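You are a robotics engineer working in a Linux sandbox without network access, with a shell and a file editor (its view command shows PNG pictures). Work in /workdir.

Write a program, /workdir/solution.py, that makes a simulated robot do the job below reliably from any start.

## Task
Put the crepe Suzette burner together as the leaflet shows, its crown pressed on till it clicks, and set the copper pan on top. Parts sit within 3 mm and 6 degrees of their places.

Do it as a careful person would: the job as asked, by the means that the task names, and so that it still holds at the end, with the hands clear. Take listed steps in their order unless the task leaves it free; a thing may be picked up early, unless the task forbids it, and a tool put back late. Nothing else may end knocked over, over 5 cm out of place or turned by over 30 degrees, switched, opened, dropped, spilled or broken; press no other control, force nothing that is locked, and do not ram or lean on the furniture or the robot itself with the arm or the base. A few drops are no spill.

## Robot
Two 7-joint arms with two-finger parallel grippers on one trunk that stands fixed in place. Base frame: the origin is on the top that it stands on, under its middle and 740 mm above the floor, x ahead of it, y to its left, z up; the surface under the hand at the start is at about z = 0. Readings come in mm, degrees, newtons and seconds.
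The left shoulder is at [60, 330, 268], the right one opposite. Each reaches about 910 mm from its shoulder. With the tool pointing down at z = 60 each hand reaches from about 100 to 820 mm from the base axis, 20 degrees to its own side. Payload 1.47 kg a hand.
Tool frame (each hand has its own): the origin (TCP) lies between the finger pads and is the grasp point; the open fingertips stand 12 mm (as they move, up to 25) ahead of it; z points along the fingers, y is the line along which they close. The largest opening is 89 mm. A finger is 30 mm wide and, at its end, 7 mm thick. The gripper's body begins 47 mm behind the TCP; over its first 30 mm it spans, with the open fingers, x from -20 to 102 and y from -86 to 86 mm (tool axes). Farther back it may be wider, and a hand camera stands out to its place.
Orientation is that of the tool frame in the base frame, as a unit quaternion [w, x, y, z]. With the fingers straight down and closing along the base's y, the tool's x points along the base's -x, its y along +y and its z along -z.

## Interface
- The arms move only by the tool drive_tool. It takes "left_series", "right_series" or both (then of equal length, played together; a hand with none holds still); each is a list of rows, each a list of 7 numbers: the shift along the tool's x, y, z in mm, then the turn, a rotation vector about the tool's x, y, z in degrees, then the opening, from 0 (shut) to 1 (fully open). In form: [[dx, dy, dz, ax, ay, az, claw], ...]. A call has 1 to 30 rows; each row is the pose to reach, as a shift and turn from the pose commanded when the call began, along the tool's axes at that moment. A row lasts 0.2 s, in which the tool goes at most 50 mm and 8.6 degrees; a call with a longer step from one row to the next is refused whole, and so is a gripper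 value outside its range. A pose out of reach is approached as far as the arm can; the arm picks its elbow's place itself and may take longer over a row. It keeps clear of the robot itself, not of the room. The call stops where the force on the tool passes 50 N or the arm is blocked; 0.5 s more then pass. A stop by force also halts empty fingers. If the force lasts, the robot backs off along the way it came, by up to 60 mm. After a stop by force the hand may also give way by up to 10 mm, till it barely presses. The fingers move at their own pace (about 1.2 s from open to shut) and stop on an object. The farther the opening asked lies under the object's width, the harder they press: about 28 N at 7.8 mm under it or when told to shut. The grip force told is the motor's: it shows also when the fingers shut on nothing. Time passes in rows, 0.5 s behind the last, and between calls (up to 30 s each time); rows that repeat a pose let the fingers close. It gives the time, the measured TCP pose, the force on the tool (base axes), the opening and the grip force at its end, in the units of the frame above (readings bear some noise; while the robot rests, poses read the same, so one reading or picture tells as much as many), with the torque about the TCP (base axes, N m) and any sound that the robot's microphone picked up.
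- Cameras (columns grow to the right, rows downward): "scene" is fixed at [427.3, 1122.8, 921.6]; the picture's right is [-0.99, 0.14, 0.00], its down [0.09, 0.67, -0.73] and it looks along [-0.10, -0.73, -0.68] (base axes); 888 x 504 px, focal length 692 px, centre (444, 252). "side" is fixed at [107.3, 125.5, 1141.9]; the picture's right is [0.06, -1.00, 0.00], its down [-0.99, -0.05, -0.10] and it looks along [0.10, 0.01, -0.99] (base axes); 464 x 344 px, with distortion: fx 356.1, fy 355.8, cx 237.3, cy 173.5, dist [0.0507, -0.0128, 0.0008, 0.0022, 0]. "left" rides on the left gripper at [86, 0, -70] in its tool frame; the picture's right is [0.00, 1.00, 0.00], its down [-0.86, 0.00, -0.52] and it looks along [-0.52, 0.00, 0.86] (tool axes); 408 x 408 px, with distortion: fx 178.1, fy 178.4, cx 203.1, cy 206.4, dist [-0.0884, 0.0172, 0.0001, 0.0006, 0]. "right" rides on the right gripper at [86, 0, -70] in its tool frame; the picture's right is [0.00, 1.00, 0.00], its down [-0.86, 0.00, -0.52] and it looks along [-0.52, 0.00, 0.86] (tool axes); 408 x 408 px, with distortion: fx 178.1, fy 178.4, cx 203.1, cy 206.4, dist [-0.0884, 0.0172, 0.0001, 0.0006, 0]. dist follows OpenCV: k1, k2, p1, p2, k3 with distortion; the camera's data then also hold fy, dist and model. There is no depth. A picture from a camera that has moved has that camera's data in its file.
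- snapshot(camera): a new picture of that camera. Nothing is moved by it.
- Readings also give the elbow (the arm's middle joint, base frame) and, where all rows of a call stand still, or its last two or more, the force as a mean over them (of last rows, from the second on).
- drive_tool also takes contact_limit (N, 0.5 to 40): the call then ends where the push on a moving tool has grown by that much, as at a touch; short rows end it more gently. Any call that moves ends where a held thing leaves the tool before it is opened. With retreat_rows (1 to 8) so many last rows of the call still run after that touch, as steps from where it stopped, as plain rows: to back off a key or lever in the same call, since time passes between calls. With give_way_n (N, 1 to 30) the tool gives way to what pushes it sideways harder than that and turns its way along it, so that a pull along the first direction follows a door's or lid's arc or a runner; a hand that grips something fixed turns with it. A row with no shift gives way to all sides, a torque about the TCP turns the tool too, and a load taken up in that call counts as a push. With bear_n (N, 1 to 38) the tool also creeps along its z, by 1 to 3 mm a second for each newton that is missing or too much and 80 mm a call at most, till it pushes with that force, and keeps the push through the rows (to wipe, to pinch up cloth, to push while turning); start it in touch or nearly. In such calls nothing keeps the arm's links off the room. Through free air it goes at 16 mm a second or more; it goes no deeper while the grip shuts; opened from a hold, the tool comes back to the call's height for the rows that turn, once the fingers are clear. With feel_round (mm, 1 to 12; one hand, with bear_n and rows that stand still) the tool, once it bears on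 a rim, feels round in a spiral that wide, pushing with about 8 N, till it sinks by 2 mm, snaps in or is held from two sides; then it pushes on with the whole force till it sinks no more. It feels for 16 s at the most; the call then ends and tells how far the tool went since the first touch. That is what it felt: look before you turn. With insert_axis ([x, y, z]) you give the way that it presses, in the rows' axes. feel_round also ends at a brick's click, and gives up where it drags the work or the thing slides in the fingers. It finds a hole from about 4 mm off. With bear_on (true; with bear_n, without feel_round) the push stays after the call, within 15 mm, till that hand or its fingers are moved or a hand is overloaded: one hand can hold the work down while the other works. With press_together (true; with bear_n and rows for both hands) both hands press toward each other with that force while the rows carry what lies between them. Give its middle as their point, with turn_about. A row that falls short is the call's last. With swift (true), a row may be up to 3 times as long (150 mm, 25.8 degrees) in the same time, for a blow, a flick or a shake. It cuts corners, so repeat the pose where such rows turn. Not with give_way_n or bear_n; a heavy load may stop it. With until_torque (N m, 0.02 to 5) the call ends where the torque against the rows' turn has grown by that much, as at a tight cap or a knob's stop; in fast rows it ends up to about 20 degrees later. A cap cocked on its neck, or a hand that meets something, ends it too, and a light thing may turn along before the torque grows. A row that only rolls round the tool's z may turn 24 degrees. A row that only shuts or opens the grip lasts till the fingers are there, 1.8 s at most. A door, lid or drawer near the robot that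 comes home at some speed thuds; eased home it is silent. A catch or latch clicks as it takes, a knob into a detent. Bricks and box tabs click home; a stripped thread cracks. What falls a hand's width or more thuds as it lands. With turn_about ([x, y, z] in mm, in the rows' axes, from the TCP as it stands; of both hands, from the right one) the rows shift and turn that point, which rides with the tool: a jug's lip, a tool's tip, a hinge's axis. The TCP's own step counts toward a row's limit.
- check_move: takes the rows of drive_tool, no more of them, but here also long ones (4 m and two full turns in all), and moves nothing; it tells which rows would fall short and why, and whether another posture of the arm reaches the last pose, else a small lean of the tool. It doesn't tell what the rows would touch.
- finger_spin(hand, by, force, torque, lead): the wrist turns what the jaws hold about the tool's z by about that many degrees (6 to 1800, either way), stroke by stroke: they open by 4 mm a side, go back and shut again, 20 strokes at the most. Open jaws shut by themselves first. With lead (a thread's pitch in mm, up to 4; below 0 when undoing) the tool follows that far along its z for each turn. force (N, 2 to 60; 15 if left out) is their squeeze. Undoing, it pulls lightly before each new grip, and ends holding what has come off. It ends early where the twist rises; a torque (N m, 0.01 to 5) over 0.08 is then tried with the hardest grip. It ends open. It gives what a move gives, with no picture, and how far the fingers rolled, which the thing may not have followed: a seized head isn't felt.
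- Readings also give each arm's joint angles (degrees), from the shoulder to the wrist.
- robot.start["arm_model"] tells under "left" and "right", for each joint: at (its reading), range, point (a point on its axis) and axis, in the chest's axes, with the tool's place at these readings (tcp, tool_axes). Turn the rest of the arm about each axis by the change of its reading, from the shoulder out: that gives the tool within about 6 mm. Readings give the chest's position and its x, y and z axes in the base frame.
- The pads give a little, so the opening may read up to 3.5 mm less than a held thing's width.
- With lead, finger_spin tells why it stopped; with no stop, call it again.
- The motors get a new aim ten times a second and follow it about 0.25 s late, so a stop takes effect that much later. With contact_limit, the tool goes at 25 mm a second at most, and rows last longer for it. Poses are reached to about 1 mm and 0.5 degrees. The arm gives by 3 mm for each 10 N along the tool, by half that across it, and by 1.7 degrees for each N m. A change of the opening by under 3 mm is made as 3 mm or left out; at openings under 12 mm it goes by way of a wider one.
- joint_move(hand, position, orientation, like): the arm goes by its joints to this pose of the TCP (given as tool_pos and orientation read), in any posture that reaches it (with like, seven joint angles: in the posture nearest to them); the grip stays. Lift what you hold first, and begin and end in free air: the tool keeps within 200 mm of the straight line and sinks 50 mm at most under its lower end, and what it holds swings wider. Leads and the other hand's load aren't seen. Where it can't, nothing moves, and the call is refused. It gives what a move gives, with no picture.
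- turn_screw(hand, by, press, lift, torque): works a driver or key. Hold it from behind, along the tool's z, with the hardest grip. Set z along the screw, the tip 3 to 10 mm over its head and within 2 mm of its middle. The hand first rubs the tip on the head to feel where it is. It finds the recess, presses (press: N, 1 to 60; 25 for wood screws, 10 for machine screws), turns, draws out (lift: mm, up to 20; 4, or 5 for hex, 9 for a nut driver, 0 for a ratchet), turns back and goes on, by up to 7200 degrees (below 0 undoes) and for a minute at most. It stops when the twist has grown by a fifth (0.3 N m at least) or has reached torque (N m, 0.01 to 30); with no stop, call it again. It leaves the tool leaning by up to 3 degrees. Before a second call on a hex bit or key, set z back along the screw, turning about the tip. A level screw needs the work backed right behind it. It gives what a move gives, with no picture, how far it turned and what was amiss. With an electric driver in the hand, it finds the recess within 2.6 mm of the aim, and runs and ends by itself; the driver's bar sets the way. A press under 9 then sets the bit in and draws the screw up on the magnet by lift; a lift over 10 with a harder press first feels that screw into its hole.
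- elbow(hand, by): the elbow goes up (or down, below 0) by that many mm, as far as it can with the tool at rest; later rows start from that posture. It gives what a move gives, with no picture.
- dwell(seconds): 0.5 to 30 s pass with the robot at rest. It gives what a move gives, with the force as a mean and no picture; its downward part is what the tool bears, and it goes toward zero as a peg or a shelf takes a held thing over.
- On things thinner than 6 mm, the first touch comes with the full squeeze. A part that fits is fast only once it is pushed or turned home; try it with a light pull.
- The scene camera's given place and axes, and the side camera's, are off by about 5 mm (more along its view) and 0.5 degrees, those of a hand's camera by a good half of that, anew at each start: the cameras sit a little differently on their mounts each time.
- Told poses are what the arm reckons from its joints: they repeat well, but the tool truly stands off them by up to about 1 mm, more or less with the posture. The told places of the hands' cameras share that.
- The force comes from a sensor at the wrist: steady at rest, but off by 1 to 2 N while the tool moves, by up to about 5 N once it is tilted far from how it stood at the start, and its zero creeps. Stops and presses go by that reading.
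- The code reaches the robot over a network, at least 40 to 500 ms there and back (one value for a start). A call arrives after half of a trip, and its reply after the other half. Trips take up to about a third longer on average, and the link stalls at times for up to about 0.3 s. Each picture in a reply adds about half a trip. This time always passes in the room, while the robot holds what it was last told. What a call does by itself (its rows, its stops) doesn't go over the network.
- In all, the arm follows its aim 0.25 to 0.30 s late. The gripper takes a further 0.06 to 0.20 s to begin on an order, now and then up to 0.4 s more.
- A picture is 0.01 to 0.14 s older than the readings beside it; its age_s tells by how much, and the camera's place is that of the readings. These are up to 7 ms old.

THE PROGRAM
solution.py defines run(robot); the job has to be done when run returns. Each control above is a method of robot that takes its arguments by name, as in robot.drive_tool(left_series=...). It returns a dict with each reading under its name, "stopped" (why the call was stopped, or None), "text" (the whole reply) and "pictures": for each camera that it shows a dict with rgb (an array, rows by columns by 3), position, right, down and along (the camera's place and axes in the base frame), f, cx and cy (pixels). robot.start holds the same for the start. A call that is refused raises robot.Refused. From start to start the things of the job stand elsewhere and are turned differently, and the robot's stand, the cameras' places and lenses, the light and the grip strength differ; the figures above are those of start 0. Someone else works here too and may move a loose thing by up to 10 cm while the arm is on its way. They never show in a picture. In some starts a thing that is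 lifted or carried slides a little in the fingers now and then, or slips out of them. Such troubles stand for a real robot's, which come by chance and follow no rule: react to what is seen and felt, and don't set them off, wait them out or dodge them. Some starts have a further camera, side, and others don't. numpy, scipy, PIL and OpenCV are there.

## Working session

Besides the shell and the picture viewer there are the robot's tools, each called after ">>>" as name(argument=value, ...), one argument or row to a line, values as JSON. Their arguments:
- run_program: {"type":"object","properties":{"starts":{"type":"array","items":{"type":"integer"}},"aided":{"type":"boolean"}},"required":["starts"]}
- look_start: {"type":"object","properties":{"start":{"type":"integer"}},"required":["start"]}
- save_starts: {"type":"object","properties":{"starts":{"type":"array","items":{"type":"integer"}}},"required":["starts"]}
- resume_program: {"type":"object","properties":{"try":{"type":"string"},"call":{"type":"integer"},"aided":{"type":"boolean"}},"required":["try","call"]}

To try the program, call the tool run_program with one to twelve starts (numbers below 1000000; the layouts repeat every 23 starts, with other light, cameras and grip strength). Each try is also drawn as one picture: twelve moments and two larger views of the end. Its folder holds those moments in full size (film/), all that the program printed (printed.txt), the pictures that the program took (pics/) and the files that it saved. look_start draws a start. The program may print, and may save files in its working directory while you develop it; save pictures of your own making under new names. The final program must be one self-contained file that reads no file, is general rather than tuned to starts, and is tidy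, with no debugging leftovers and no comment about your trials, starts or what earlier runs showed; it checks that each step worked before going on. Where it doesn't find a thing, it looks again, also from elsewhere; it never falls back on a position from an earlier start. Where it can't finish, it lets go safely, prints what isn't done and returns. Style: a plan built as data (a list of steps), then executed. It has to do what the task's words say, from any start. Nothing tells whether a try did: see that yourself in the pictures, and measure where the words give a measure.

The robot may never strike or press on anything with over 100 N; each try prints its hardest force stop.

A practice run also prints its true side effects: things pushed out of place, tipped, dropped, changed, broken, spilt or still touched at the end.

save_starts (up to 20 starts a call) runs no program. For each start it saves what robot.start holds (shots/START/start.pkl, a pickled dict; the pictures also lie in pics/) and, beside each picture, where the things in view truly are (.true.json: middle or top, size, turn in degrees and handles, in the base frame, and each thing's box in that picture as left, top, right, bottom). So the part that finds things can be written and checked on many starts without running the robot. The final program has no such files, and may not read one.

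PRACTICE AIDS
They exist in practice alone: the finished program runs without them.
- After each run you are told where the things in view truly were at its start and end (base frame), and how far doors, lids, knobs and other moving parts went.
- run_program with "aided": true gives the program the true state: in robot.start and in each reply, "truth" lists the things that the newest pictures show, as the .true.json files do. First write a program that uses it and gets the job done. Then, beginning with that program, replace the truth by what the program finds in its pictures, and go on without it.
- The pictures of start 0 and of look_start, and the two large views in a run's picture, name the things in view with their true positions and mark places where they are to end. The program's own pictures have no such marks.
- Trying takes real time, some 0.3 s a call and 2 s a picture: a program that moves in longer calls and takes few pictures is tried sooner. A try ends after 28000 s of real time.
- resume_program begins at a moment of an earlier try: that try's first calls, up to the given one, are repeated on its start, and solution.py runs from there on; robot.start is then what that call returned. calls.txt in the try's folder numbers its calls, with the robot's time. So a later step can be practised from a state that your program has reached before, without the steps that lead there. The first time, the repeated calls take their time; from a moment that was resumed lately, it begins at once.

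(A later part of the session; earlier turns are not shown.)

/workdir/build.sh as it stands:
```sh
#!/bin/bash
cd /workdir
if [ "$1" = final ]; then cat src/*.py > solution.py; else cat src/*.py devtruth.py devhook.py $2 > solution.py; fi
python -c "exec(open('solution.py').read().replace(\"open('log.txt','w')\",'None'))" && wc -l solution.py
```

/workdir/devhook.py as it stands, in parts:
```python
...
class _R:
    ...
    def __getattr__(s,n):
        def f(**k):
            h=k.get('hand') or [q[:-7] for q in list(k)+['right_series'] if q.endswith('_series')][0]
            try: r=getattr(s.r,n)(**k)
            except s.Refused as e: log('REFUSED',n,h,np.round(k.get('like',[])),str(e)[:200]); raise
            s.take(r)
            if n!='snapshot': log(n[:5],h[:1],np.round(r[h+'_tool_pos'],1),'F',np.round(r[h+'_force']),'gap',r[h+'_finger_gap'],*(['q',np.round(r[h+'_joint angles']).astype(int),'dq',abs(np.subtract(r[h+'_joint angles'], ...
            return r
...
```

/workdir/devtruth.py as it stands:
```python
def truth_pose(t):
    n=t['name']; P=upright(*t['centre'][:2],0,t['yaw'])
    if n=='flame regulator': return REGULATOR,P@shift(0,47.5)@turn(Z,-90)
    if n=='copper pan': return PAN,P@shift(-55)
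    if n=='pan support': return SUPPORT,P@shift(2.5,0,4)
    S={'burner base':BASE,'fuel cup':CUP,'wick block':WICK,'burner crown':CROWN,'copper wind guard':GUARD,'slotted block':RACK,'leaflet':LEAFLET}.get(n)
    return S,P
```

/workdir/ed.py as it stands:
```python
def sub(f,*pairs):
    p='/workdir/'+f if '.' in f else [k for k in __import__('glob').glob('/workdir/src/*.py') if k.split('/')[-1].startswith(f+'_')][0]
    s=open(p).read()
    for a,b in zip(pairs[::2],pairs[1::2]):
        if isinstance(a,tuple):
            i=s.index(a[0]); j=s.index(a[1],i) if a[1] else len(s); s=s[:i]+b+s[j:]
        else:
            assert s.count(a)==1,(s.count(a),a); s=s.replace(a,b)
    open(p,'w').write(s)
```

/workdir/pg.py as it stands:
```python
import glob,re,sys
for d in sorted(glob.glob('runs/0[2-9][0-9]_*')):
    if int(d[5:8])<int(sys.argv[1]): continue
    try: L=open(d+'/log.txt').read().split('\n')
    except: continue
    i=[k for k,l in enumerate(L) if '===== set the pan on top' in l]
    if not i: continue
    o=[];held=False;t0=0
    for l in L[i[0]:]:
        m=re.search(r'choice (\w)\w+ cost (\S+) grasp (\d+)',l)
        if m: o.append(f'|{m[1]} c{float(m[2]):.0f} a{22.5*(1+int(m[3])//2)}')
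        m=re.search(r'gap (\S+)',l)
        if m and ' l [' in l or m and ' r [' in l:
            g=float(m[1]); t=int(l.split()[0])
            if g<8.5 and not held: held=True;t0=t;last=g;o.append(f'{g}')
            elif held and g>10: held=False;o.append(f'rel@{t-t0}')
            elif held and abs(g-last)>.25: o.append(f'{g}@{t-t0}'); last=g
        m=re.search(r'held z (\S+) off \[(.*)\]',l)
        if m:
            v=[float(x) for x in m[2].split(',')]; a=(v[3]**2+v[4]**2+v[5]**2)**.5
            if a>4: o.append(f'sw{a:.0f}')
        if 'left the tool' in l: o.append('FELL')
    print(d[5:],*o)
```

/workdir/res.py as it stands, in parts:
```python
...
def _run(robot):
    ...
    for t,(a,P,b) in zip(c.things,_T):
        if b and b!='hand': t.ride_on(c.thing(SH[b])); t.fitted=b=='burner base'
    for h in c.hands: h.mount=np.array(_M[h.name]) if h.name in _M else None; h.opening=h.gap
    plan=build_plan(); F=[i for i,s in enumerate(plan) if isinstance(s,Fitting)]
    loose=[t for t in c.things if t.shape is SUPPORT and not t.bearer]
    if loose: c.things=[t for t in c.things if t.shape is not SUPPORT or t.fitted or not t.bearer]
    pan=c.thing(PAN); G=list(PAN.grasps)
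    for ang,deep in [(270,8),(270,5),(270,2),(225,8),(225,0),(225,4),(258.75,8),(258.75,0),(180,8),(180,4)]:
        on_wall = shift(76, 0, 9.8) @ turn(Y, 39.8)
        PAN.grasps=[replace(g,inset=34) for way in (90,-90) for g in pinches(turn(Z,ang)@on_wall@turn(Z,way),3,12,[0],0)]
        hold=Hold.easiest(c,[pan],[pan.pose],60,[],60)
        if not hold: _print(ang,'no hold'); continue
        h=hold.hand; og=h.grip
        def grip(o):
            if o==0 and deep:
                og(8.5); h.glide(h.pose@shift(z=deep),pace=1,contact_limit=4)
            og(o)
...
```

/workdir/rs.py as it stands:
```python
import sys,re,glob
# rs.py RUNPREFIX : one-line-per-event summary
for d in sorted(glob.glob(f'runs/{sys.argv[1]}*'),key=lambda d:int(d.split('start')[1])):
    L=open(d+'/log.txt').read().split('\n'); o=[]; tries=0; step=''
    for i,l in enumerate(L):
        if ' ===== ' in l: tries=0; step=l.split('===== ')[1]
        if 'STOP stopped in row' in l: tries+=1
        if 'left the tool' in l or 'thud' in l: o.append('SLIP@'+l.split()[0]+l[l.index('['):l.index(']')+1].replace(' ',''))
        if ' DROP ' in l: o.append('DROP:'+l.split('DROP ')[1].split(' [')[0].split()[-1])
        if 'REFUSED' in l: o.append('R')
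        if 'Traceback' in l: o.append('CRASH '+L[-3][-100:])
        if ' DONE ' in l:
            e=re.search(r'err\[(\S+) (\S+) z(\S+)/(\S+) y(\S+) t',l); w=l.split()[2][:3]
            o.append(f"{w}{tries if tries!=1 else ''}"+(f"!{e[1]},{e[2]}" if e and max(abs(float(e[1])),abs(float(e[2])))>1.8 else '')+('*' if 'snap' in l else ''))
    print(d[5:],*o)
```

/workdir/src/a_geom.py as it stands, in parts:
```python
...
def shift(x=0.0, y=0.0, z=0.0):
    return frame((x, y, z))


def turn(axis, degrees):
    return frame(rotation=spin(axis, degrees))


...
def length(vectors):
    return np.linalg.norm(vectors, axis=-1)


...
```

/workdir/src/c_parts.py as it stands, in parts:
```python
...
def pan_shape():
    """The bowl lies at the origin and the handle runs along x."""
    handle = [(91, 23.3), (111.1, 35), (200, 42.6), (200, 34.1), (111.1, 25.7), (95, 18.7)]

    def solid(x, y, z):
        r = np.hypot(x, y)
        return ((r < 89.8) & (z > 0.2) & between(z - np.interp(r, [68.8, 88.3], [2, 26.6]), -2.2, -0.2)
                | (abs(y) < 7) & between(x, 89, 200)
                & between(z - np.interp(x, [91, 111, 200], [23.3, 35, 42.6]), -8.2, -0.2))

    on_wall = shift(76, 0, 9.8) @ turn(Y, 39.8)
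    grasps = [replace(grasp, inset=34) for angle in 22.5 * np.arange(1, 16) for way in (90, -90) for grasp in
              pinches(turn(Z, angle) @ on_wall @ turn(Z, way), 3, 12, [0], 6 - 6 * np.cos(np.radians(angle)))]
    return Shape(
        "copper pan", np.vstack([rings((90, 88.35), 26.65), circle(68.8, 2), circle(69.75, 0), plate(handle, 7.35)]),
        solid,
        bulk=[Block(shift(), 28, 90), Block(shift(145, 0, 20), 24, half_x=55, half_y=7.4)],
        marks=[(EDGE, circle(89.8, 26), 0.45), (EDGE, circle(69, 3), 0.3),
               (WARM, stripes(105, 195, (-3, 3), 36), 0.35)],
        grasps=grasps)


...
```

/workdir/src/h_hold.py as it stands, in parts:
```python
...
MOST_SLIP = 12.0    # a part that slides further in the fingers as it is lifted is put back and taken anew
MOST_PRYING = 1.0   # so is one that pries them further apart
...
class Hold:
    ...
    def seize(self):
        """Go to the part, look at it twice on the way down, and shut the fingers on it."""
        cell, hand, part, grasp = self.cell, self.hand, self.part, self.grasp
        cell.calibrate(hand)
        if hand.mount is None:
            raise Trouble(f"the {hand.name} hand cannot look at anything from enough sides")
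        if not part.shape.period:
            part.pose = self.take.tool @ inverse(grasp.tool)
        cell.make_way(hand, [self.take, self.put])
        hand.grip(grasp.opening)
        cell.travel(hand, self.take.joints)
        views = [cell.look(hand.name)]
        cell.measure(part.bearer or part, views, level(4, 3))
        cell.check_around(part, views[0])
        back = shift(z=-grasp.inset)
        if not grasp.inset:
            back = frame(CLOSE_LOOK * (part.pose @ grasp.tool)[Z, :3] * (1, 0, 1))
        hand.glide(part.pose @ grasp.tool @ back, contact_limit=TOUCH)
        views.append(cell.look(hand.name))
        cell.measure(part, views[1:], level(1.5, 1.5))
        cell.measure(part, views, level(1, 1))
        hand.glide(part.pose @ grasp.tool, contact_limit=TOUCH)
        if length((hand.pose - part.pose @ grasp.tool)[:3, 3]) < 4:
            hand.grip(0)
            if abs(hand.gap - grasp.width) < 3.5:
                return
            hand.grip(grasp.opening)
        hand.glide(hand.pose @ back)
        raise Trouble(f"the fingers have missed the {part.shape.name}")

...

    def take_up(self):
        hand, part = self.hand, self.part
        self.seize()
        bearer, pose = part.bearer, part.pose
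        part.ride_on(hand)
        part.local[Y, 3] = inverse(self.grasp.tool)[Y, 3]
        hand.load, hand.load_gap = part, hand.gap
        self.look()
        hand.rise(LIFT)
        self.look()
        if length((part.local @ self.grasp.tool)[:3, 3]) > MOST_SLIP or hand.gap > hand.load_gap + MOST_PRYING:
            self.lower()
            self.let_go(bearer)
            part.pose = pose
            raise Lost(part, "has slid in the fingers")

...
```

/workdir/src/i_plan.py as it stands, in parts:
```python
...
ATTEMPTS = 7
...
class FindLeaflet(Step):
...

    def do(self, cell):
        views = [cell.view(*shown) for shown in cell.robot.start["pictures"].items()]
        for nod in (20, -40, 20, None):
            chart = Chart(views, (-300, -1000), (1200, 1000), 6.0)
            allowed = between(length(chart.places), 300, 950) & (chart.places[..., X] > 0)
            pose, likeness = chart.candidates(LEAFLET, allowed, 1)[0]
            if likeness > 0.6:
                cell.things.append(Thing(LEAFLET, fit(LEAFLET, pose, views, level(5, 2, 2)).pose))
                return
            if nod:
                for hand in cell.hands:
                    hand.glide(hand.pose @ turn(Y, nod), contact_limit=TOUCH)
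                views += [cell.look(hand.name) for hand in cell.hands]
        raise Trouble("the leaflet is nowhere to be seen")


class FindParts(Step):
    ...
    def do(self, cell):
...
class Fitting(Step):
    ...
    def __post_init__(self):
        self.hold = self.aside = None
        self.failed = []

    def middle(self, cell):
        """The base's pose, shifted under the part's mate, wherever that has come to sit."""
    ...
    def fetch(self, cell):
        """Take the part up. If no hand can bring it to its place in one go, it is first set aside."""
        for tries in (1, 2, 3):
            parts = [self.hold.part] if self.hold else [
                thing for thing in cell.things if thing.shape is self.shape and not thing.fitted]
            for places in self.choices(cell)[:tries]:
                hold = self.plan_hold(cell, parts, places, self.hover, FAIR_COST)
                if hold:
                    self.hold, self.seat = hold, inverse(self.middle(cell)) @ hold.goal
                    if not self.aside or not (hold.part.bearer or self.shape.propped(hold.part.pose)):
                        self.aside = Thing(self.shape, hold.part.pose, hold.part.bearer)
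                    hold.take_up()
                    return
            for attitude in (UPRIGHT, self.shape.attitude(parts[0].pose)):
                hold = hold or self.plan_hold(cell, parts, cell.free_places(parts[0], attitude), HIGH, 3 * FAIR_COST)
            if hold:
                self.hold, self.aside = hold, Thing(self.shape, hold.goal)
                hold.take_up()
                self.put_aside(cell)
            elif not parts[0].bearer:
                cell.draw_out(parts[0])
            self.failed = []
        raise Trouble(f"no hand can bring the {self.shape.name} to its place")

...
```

```bash
cd /workdir; python - <<'E'
from ed import sub
sub('c','on_wall = shift(76, 0, 9.8) @ turn(Y, 39.8)','on_wall = shift(73.4, 0, 6.7) @ turn(Y, 39.8)','replace(grasp, inset=34)','replace(grasp, inset=38)')
sub('h','''        if length((hand.pose - part.pose @ grasp.tool)[:3, 3]) < 4:
''','''        if length((hand.pose - part.pose @ grasp.tool)[:3, 3]) < 5:
''',
'''    def take_up(self):
''','''    def take_up(self, wary):
        """Lift the part. A wary hand puts it back if it does not stay fast in the fingers."""
''',
'''        if length((part.local @ self.grasp.tool)[:3, 3]) > MOST_SLIP or hand.gap > hand.load_gap + MOST_PRYING:
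''','''        slip = length((part.local @ self.grasp.tool)[:3, 3])
        if wary and (slip > MOST_SLIP or hand.gap > hand.load_gap + MOST_PRYING):
''')
sub('i','''        self.failed = []

    def middle''','''        self.failed, self.attempts = [], 0

    def middle''',
'''    def do(self, cell):
        try:
            if not self.hold or''','''    def do(self, cell):
        self.attempts += 1
        try:
            if not self.hold or''',
'''                    hold.take_up()
                    return''','''                    hold.take_up(wary=self.attempts <= ATTEMPTS // 2)
                    return''',
'''                hold.take_up()
                self.put_aside''','''                hold.take_up(wary=False)
                self.put_aside''')
sub('devhook.py',"'gap',r[h+'_finger_gap'],","'gap',r[h+'_finger_gap'],*([f\"N{r[h+'_grip_force']:.0f}\"] if r[h+'_grip_force']>5 else []),")
E
./build.sh dev
```

```text
2424 solution.py
```

>>> run_program(
  starts=[89,88,73,74,75,76,77,78],
  aided=true,
)

```text
start 89: the program ran to its end; ended at 589 s after 306 calls; force stops 0; side effects: none; picture: runs/043_start89/film.png
truly, at the start (base frame, mm): burner base middle [299.0, 108.0, 36.0], turned -167.0 degrees; fuel cup middle [182.0, 363.0, 18.0], turned 1.0 degrees; wick block middle [136.0, 210.0, 27.0], turned -16.0 degrees; flame regulator middle [442.0, -90.0, 8.0], turned -49.0 degrees; copper wind guard middle [187.0, -94.0, 42.0], turned -60.0 degrees; pan support middle [391.0, 266.0, 29.0], turned -64.0 degrees; pan support middle [432.0, 285.0, 29.0], turned -64.0 degrees; pan support middle [472.0, 305.0, 29.0], turned -64.0 degrees; copper pan middle [346.0, -337.0, 22.0], turned 164.0 degrees; burner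 crown middle [458.0, 399.0, 7.0], turned -3.0 degrees; slotted block middle [432.0, 284.0, 8.0], turned -64.0 degrees; leaflet middle [667.0, 56.0, 133.0], turned -90.0 degrees
truly, at the end (base frame, mm): burner base middle [299.0, 107.0, 36.0], turned -167.0 degrees; fuel cup middle [300.0, 107.0, 42.0], turned -46.0 degrees; wick block middle [300.0, 106.0, 55.0], turned 12.0 degrees; flame regulator middle [289.0, 153.0, 72.0], turned -167.0 degrees; copper wind guard middle [300.0, 107.0, 58.0], turned -167.0 degrees; pan support middle [246.0, 123.0, 95.0], turned 163.0 degrees; pan support middle [313.0, 52.0, 95.0], turned -77.0 degrees; pan support middle [341.0, 144.0, 95.0], turned 43.0 degrees; copper pan middle [246.0, 94.0, 134.0], turned -166.0 degrees; burner crown middle [300.0, 107.0, 57.0], turned -88.0 degrees
lay the regulator on the crown: the flame regulator is not where it was
The burner is put together and the pan is on top.

start 88: the program ran to its end; ended at 659 s after 331 calls; force stops 0; side effects: none; picture: runs/043_start88/film.png
truly, at the start (base frame, mm): burner base middle [177.0, 119.0, 36.0], turned -168.0 degrees; fuel cup middle [574.0, 434.0, 18.0], turned 92.0 degrees; wick block middle [252.0, 329.0, 27.0], turned -27.0 degrees; flame regulator middle [367.0, -23.0, 8.0], turned -14.0 degrees; copper wind guard middle [187.0, -96.0, 42.0], turned 66.0 degrees; pan support middle [344.0, 292.0, 29.0], turned -53.0 degrees; pan support middle [380.0, 319.0, 29.0], turned -53.0 degrees; pan support middle [416.0, 346.0, 29.0], turned -53.0 degrees; copper pan middle [313.0, -364.0, 22.0], turned -163.0 degrees; burner crown middle [114.0, 509.0, 7.0], turned -100.0 degrees; leaflet middle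 [621.0, 18.0, 133.0], turned -92.0 degrees; slotted block middle [381.0, 317.0, 8.0], turned -53.0 degrees; bag of sugar middle [657.0, 620.0, 69.0], turned -100.0 degrees
truly, at the end (base frame, mm): burner base middle [177.0, 119.0, 36.0], turned -168.0 degrees; fuel cup middle [178.0, 119.0, 42.0], turned -64.0 degrees; wick block middle [178.0, 119.0, 55.0], turned -60.0 degrees; flame regulator middle [168.0, 165.0, 72.0], turned -168.0 degrees; copper wind guard middle [178.0, 118.0, 58.0], turned -167.0 degrees; pan support middle [190.0, 63.0, 95.0], turned -77.0 degrees; pan support middle [124.0, 134.0, 95.0], turned 162.0 degrees; pan support middle [219.0, 156.0, 95.0], turned 43.0 degrees; copper pan middle [124.0, 108.0, 134.0], turned -167.0 degrees; burner crown middle [178.0, 119.0, 57.0], turned 141.0 degrees; slotted block middle [382.0, 317.0, 8.0], turned -53.0 degrees
set the fuel cup in the base's ring: the fuel cup is not where it was
set the crown over the stem: the fingers have missed the burner crown
set the crown over the stem: the burner crown is not where it was
The burner is put together and the pan is on top.

start 73: the program ran to its end; ended at 635 s after 343 calls; force stops 0; side effects: none; picture: runs/043_start73/film.png
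truly, at the start (base frame, mm): burner base middle [237.0, -324.0, 36.0], turned -96.0 degrees; fuel cup middle [286.0, 92.0, 18.0], turned 116.0 degrees; wick block middle [172.0, 9.0, 27.0], turned 44.0 degrees; flame regulator middle [179.0, -100.0, 8.0], turned -94.0 degrees; copper wind guard middle [425.0, -198.0, 42.0], turned -72.0 degrees; pan support middle [419.0, -14.0, 29.0], turned -103.0 degrees; pan support middle [463.0, -24.0, 29.0], turned -103.0 degrees; pan support middle [507.0, -34.0, 29.0], turned -103.0 degrees; copper pan middle [360.0, -571.0, 22.0], turned 178.0 degrees; burner crown middle [322.0, 264.0, 7.0], turned 56.0 degrees; slotted block middle [463.0, -26.0, 8.0], turned -103.0 degrees; leaflet middle [675.0, -313.0, 133.0], turned -90.0 degrees; bag of sugar middle [707.0, 270.0, 69.0], turned -100.0 degrees
truly, at the end (base frame, mm): burner base middle [280.0, -318.0, 36.0], turned -90.0 degrees; fuel cup middle [280.0, -319.0, 42.0], turned -148.0 degrees; wick block middle [281.0, -319.0, 55.0], turned 119.0 degrees; flame regulator middle [234.0, -320.0, 72.0], turned -90.0 degrees; copper wind guard middle [281.0, -319.0, 58.0], turned -90.0 degrees; pan support middle [252.0, -271.0, 95.0], turned 120.0 degrees; pan support middle [338.0, -319.0, 95.0], turned 0.0 degrees; pan support middle [253.0, -368.0, 95.0], turned -120.0 degrees; copper pan middle [281.0, -375.0, 134.0], turned -91.0 degrees; burner crown middle [280.0, -319.0, 57.0], turned 162.0 degrees
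set the fuel cup in the base's ring: the fuel cup is not where it was
The burner is put together and the pan is on top.

start 74: the program ran to its end; ended at 714 s after 339 calls; force stops 0; side effects: none; picture: runs/043_start74/film.png
truly, at the start (base frame, mm): burner base middle [245.0, -195.0, 36.0], turned -90.0 degrees; fuel cup middle [32.0, -124.0, 18.0], turned 78.0 degrees; wick block middle [312.0, 257.0, 27.0], turned 145.0 degrees; flame regulator middle [353.0, -3.0, 8.0], turned 113.0 degrees; copper wind guard middle [236.0, -383.0, 42.0], turned 86.0 degrees; pan support middle [241.0, 124.0, 29.0], turned -59.0 degrees; pan support middle [279.0, 147.0, 29.0], turned -59.0 degrees; pan support middle [318.0, 170.0, 29.0], turned -59.0 degrees; copper pan middle [199.0, -640.0, 22.0], turned 148.0 degrees; burner crown middle [172.0, -28.0, 7.0], turned -176.0 degrees; leaflet middle [567.0, -326.0, 133.0], turned -100.0 degrees; slotted block middle [280.0, 145.0, 8.0], turned -59.0 degrees; can of fruit middle [657.0, -720.0, 58.0], turned -96.0 degrees
truly, at the end (base frame, mm): burner base middle [245.0, -195.0, 36.0], turned -90.0 degrees; fuel cup middle [246.0, -196.0, 42.0], turned 145.0 degrees; wick block middle [246.0, -197.0, 55.0], turned 177.0 degrees; flame regulator middle [198.0, -196.0, 72.0], turned -90.0 degrees; copper wind guard middle [246.0, -195.0, 58.0], turned -89.0 degrees; pan support middle [303.0, -195.0, 95.0], turned 1.0 degrees; pan support middle [219.0, -244.0, 95.0], turned -120.0 degrees; pan support middle [218.0, -147.0, 95.0], turned 120.0 degrees; copper pan middle [246.0, -251.0, 134.0], turned -90.0 degrees; burner crown middle [246.0, -196.0, 57.0], turned -175.0 degrees
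set the fuel cup in the base's ring: the fuel cup is not where it was
The burner is put together and the pan is on top.

start 75: the program ran to its end; ended at 772 s after 407 calls; force stops 0; side effects: none; picture: runs/043_start75/film.png
truly, at the start (base frame, mm): burner base middle [401.0, -54.0, 36.0], turned 85.0 degrees; fuel cup middle [110.0, 71.0, 18.0], turned -102.0 degrees; wick block middle [229.0, 90.0, 27.0], turned 136.0 degrees; flame regulator middle [356.0, 148.0, 8.0], turned 102.0 degrees; copper wind guard middle [510.0, 167.0, 42.0], turned 88.0 degrees; pan support middle [28.0, 155.0, 29.0], turned -35.0 degrees; pan support middle [54.0, 192.0, 29.0], turned -35.0 degrees; pan support middle [80.0, 229.0, 29.0], turned -35.0 degrees; copper pan middle [714.0, 11.0, 22.0], turned -101.0 degrees; burner crown middle [36.0, -209.0, 7.0], turned -106.0 degrees; leaflet middle [394.0, 359.0, 133.0], turned 4.0 degrees
truly, at the end (base frame, mm): burner base middle [401.0, -54.0, 36.0], turned 85.0 degrees; fuel cup middle [401.0, -54.0, 42.0], turned -132.0 degrees; wick block middle [402.0, -54.0, 55.0], turned 176.0 degrees; flame regulator middle [450.0, -58.0, 72.0], turned 86.0 degrees; copper wind guard middle [402.0, -55.0, 58.0], turned 85.0 degrees; pan support middle [346.0, -49.0, 95.0], turned 175.0 degrees; pan support middle [434.0, -9.0, 95.0], turned 55.0 degrees; pan support middle [426.0, -106.0, 95.0], turned -65.0 degrees; copper pan middle [405.0, 0.0, 134.0], turned 86.0 degrees; burner crown middle [401.0, -54.0, 57.0], turned -125.0 degrees
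set pan support 1 in its notch: the pan support is not where it was
set pan support 3 in its notch: the pan support is not where it was
The burner is put together and the pan is on top.

start 76: the program ran to its end; ended at 493 s after 281 calls; force stops 0; side effects: none; picture: runs/043_start76/film.png
truly, at the start (base frame, mm): burner base middle [379.0, 211.0, 36.0], turned -24.0 degrees; fuel cup middle [199.0, 617.0, 18.0], turned 147.0 degrees; wick block middle [376.0, 633.0, 27.0], turned -50.0 degrees; flame regulator middle [92.0, 467.0, 8.0], turned -151.0 degrees; copper wind guard middle [540.0, 6.0, 42.0], turned 174.0 degrees; pan support middle [315.0, 548.0, 29.0], turned -114.0 degrees; pan support middle [357.0, 530.0, 29.0], turned -114.0 degrees; pan support middle [398.0, 512.0, 29.0], turned -114.0 degrees; copper pan middle [435.0, -229.0, 22.0], turned 22.0 degrees; burner crown middle [520.0, 587.0, 7.0], turned -161.0 degrees; leaflet middle [639.0, 312.0, 133.0], turned -87.0 degrees; slotted block middle [356.0, 528.0, 8.0], turned -114.0 degrees
truly, at the end (base frame, mm): burner base middle [379.0, 211.0, 36.0], turned -24.0 degrees; fuel cup middle [380.0, 211.0, 42.0], turned 106.0 degrees; wick block middle [380.0, 211.0, 55.0], turned -120.0 degrees; flame regulator middle [361.0, 167.0, 72.0], turned -23.0 degrees; copper wind guard middle [380.0, 211.0, 58.0], turned -24.0 degrees; pan support middle [324.0, 204.0, 95.0], turned -173.0 degrees; pan support middle [402.0, 262.0, 95.0], turned 66.0 degrees; pan support middle [414.0, 166.0, 95.0], turned -54.0 degrees; copper pan middle [430.0, 190.0, 134.0], turned -24.0 degrees; burner crown middle [380.0, 211.0, 57.0], turned 70.0 degrees; slotted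 block middle [356.0, 528.0, 8.0], turned -114.0 degrees
The burner is put together and the pan is on top.

start 77: the program ran to its end; ended at 834 s after 399 calls; force stops 0; side effects: none; picture: runs/043_start77/film.png
truly, at the start (base frame, mm): burner base middle [205.0, -108.0, 36.0], turned 35.0 degrees; fuel cup middle [0.0, 189.0, 18.0], turned 12.0 degrees; wick block middle [391.0, 311.0, 27.0], turned 110.0 degrees; flame regulator middle [429.0, -143.0, 8.0], turned -2.0 degrees; copper wind guard middle [210.0, -325.0, 42.0], turned 100.0 degrees; pan support middle [313.0, 172.0, 29.0], turned -118.0 degrees; pan support middle [353.0, 151.0, 29.0], turned -118.0 degrees; pan support middle [393.0, 130.0, 29.0], turned -118.0 degrees; copper pan middle [196.0, -559.0, 22.0], turned -163.0 degrees; burner crown middle [175.0, 109.0, 7.0], turned -131.0 degrees; leaflet middle [608.0, -210.0, 133.0], turned -91.0 degrees; slotted block middle [352.0, 149.0, 8.0], turned -118.0 degrees
truly, at the end (base frame, mm): burner base middle [205.0, -108.0, 36.0], turned 35.0 degrees; wick block middle [207.0, -108.0, 55.0], turned 114.0 degrees; flame regulator middle [233.0, -147.0, 72.0], turned 35.0 degrees; copper wind guard middle [206.0, -108.0, 58.0], turned 35.0 degrees; pan support middle [183.0, -158.0, 95.0], turned -115.0 degrees; pan support middle [174.0, -62.0, 95.0], turned 125.0 degrees; pan support middle [262.0, -103.0, 95.0], turned 5.0 degrees; copper pan middle [251.0, -76.0, 134.0], turned 34.0 degrees; burner crown middle [206.0, -108.0, 57.0], turned -155.0 degrees
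set pan support 3 in its notch: the pan support does not sit right
The burner is put together and the pan is on top.

start 78: the program ran to its end; ended at 739 s after 382 calls; force stops 0; side effects: none; picture: runs/043_start78/film.png
truly, at the start (base frame, mm): burner base middle [403.0, -289.0, 36.0], turned 8.0 degrees; fuel cup middle [203.0, 265.0, 18.0], turned 114.0 degrees; wick block middle [163.0, 84.0, 27.0], turned 23.0 degrees; flame regulator middle [340.0, 5.0, 8.0], turned -87.0 degrees; copper wind guard middle [85.0, -178.0, 42.0], turned -167.0 degrees; pan support middle [290.0, 178.0, 29.0], turned -84.0 degrees; pan support middle [335.0, 183.0, 29.0], turned -84.0 degrees; pan support middle [380.0, 188.0, 29.0], turned -84.0 degrees; copper pan middle [204.0, -546.0, 22.0], turned -154.0 degrees; burner crown middle [28.0, 208.0, 7.0], turned -130.0 degrees; leaflet middle [623.0, -94.0, 133.0], turned -91.0 degrees; slotted block middle [335.0, 181.0, 8.0], turned -84.0 degrees; can of fruit middle [657.0, -620.0, 58.0], turned -96.0 degrees
truly, at the end (base frame, mm): burner base middle [387.0, -282.0, 36.0], turned 7.0 degrees; fuel cup middle [388.0, -282.0, 42.0], turned 139.0 degrees; wick block middle [388.0, -282.0, 55.0], turned -44.0 degrees; flame regulator middle [394.0, -329.0, 72.0], turned 8.0 degrees; copper wind guard middle [388.0, -282.0, 58.0], turned 8.0 degrees; pan support middle [381.0, -226.0, 95.0], turned 97.0 degrees; pan support middle [441.0, -303.0, 95.0], turned -22.0 degrees; pan support middle [344.0, -317.0, 95.0], turned -142.0 degrees; copper pan middle [442.0, -275.0, 134.0], turned 7.0 degrees; burner crown middle [388.0, -282.0, 57.0], turned 147.0 degrees
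see where the wind guard has its window: the wind guard is not where it was
The burner is put together and the pan is on top.
```

```bash
cd /workdir && cp -r src src_043 && wc -l src/*.py && python rs.py 043 | head -100; python pg.py 43 | head -40
```

```text
    91 src/a_geom.py
   301 src/b_arm.py
   350 src/c_parts.py
   401 src/d_vision.py
    59 src/e_reach.py
   130 src/f_hand.py
   429 src/g_cell.py
   215 src/h_hold.py
   359 src/i_plan.py
  2335 total
043_start73 cup blo cro2 reg gua sup sup0 sup pan
043_start74 cup blo cro2!0.3,-2.2 reg2!2.1,-0.6 gua!2.7,0.6 sup sup sup pan!-0.4,2.1
043_start75 cup blo cro* reg gua SLIP@397[256.9,34.1,69.7] sup2 sup SLIP@619[265.2,-136.9,66.9] sup2 pan
043_start76 cup blo cro* reg gua sup sup sup pan
043_start77 cup blo cro* reg gua sup sup!-1.9,-0.9 sup6 pan
043_start78 cup blo cro0 reg gua sup sup sup pan
043_start88 SLIP@112[520.6,368.7,85.8] cup blo!-1.9,0.1 cro* reg gua sup sup sup pan
043_start89 cup3 blo cro* SLIP@232[403.4,-123.2,59.1] reg2!2.1,-0.2 gua sup sup sup pan
043_start73 |r c4 a22.5 5.2 rel@18
043_start74 |r c11 a22.5 5.1 5.7@10 5.1@12 5.7@18 5.1@22 rel@25
043_start75 |l c8 a292.5 5.8 5.1@21 rel@23 5.1 rel@3
043_start76 |l c3 a22.5 5.1 rel@20
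043_start77 |r c6 a22.5 5.1 rel@24
043_start78 |r c5 a22.5 5.1 rel@26 5.1 rel@3
043_start88 |r c15 a112.5 5.2 5.5@2 5.2@22 rel@25
043_start89 |r c15 a112.5 5.0 5.8@2 5.0@22 rel@25
```

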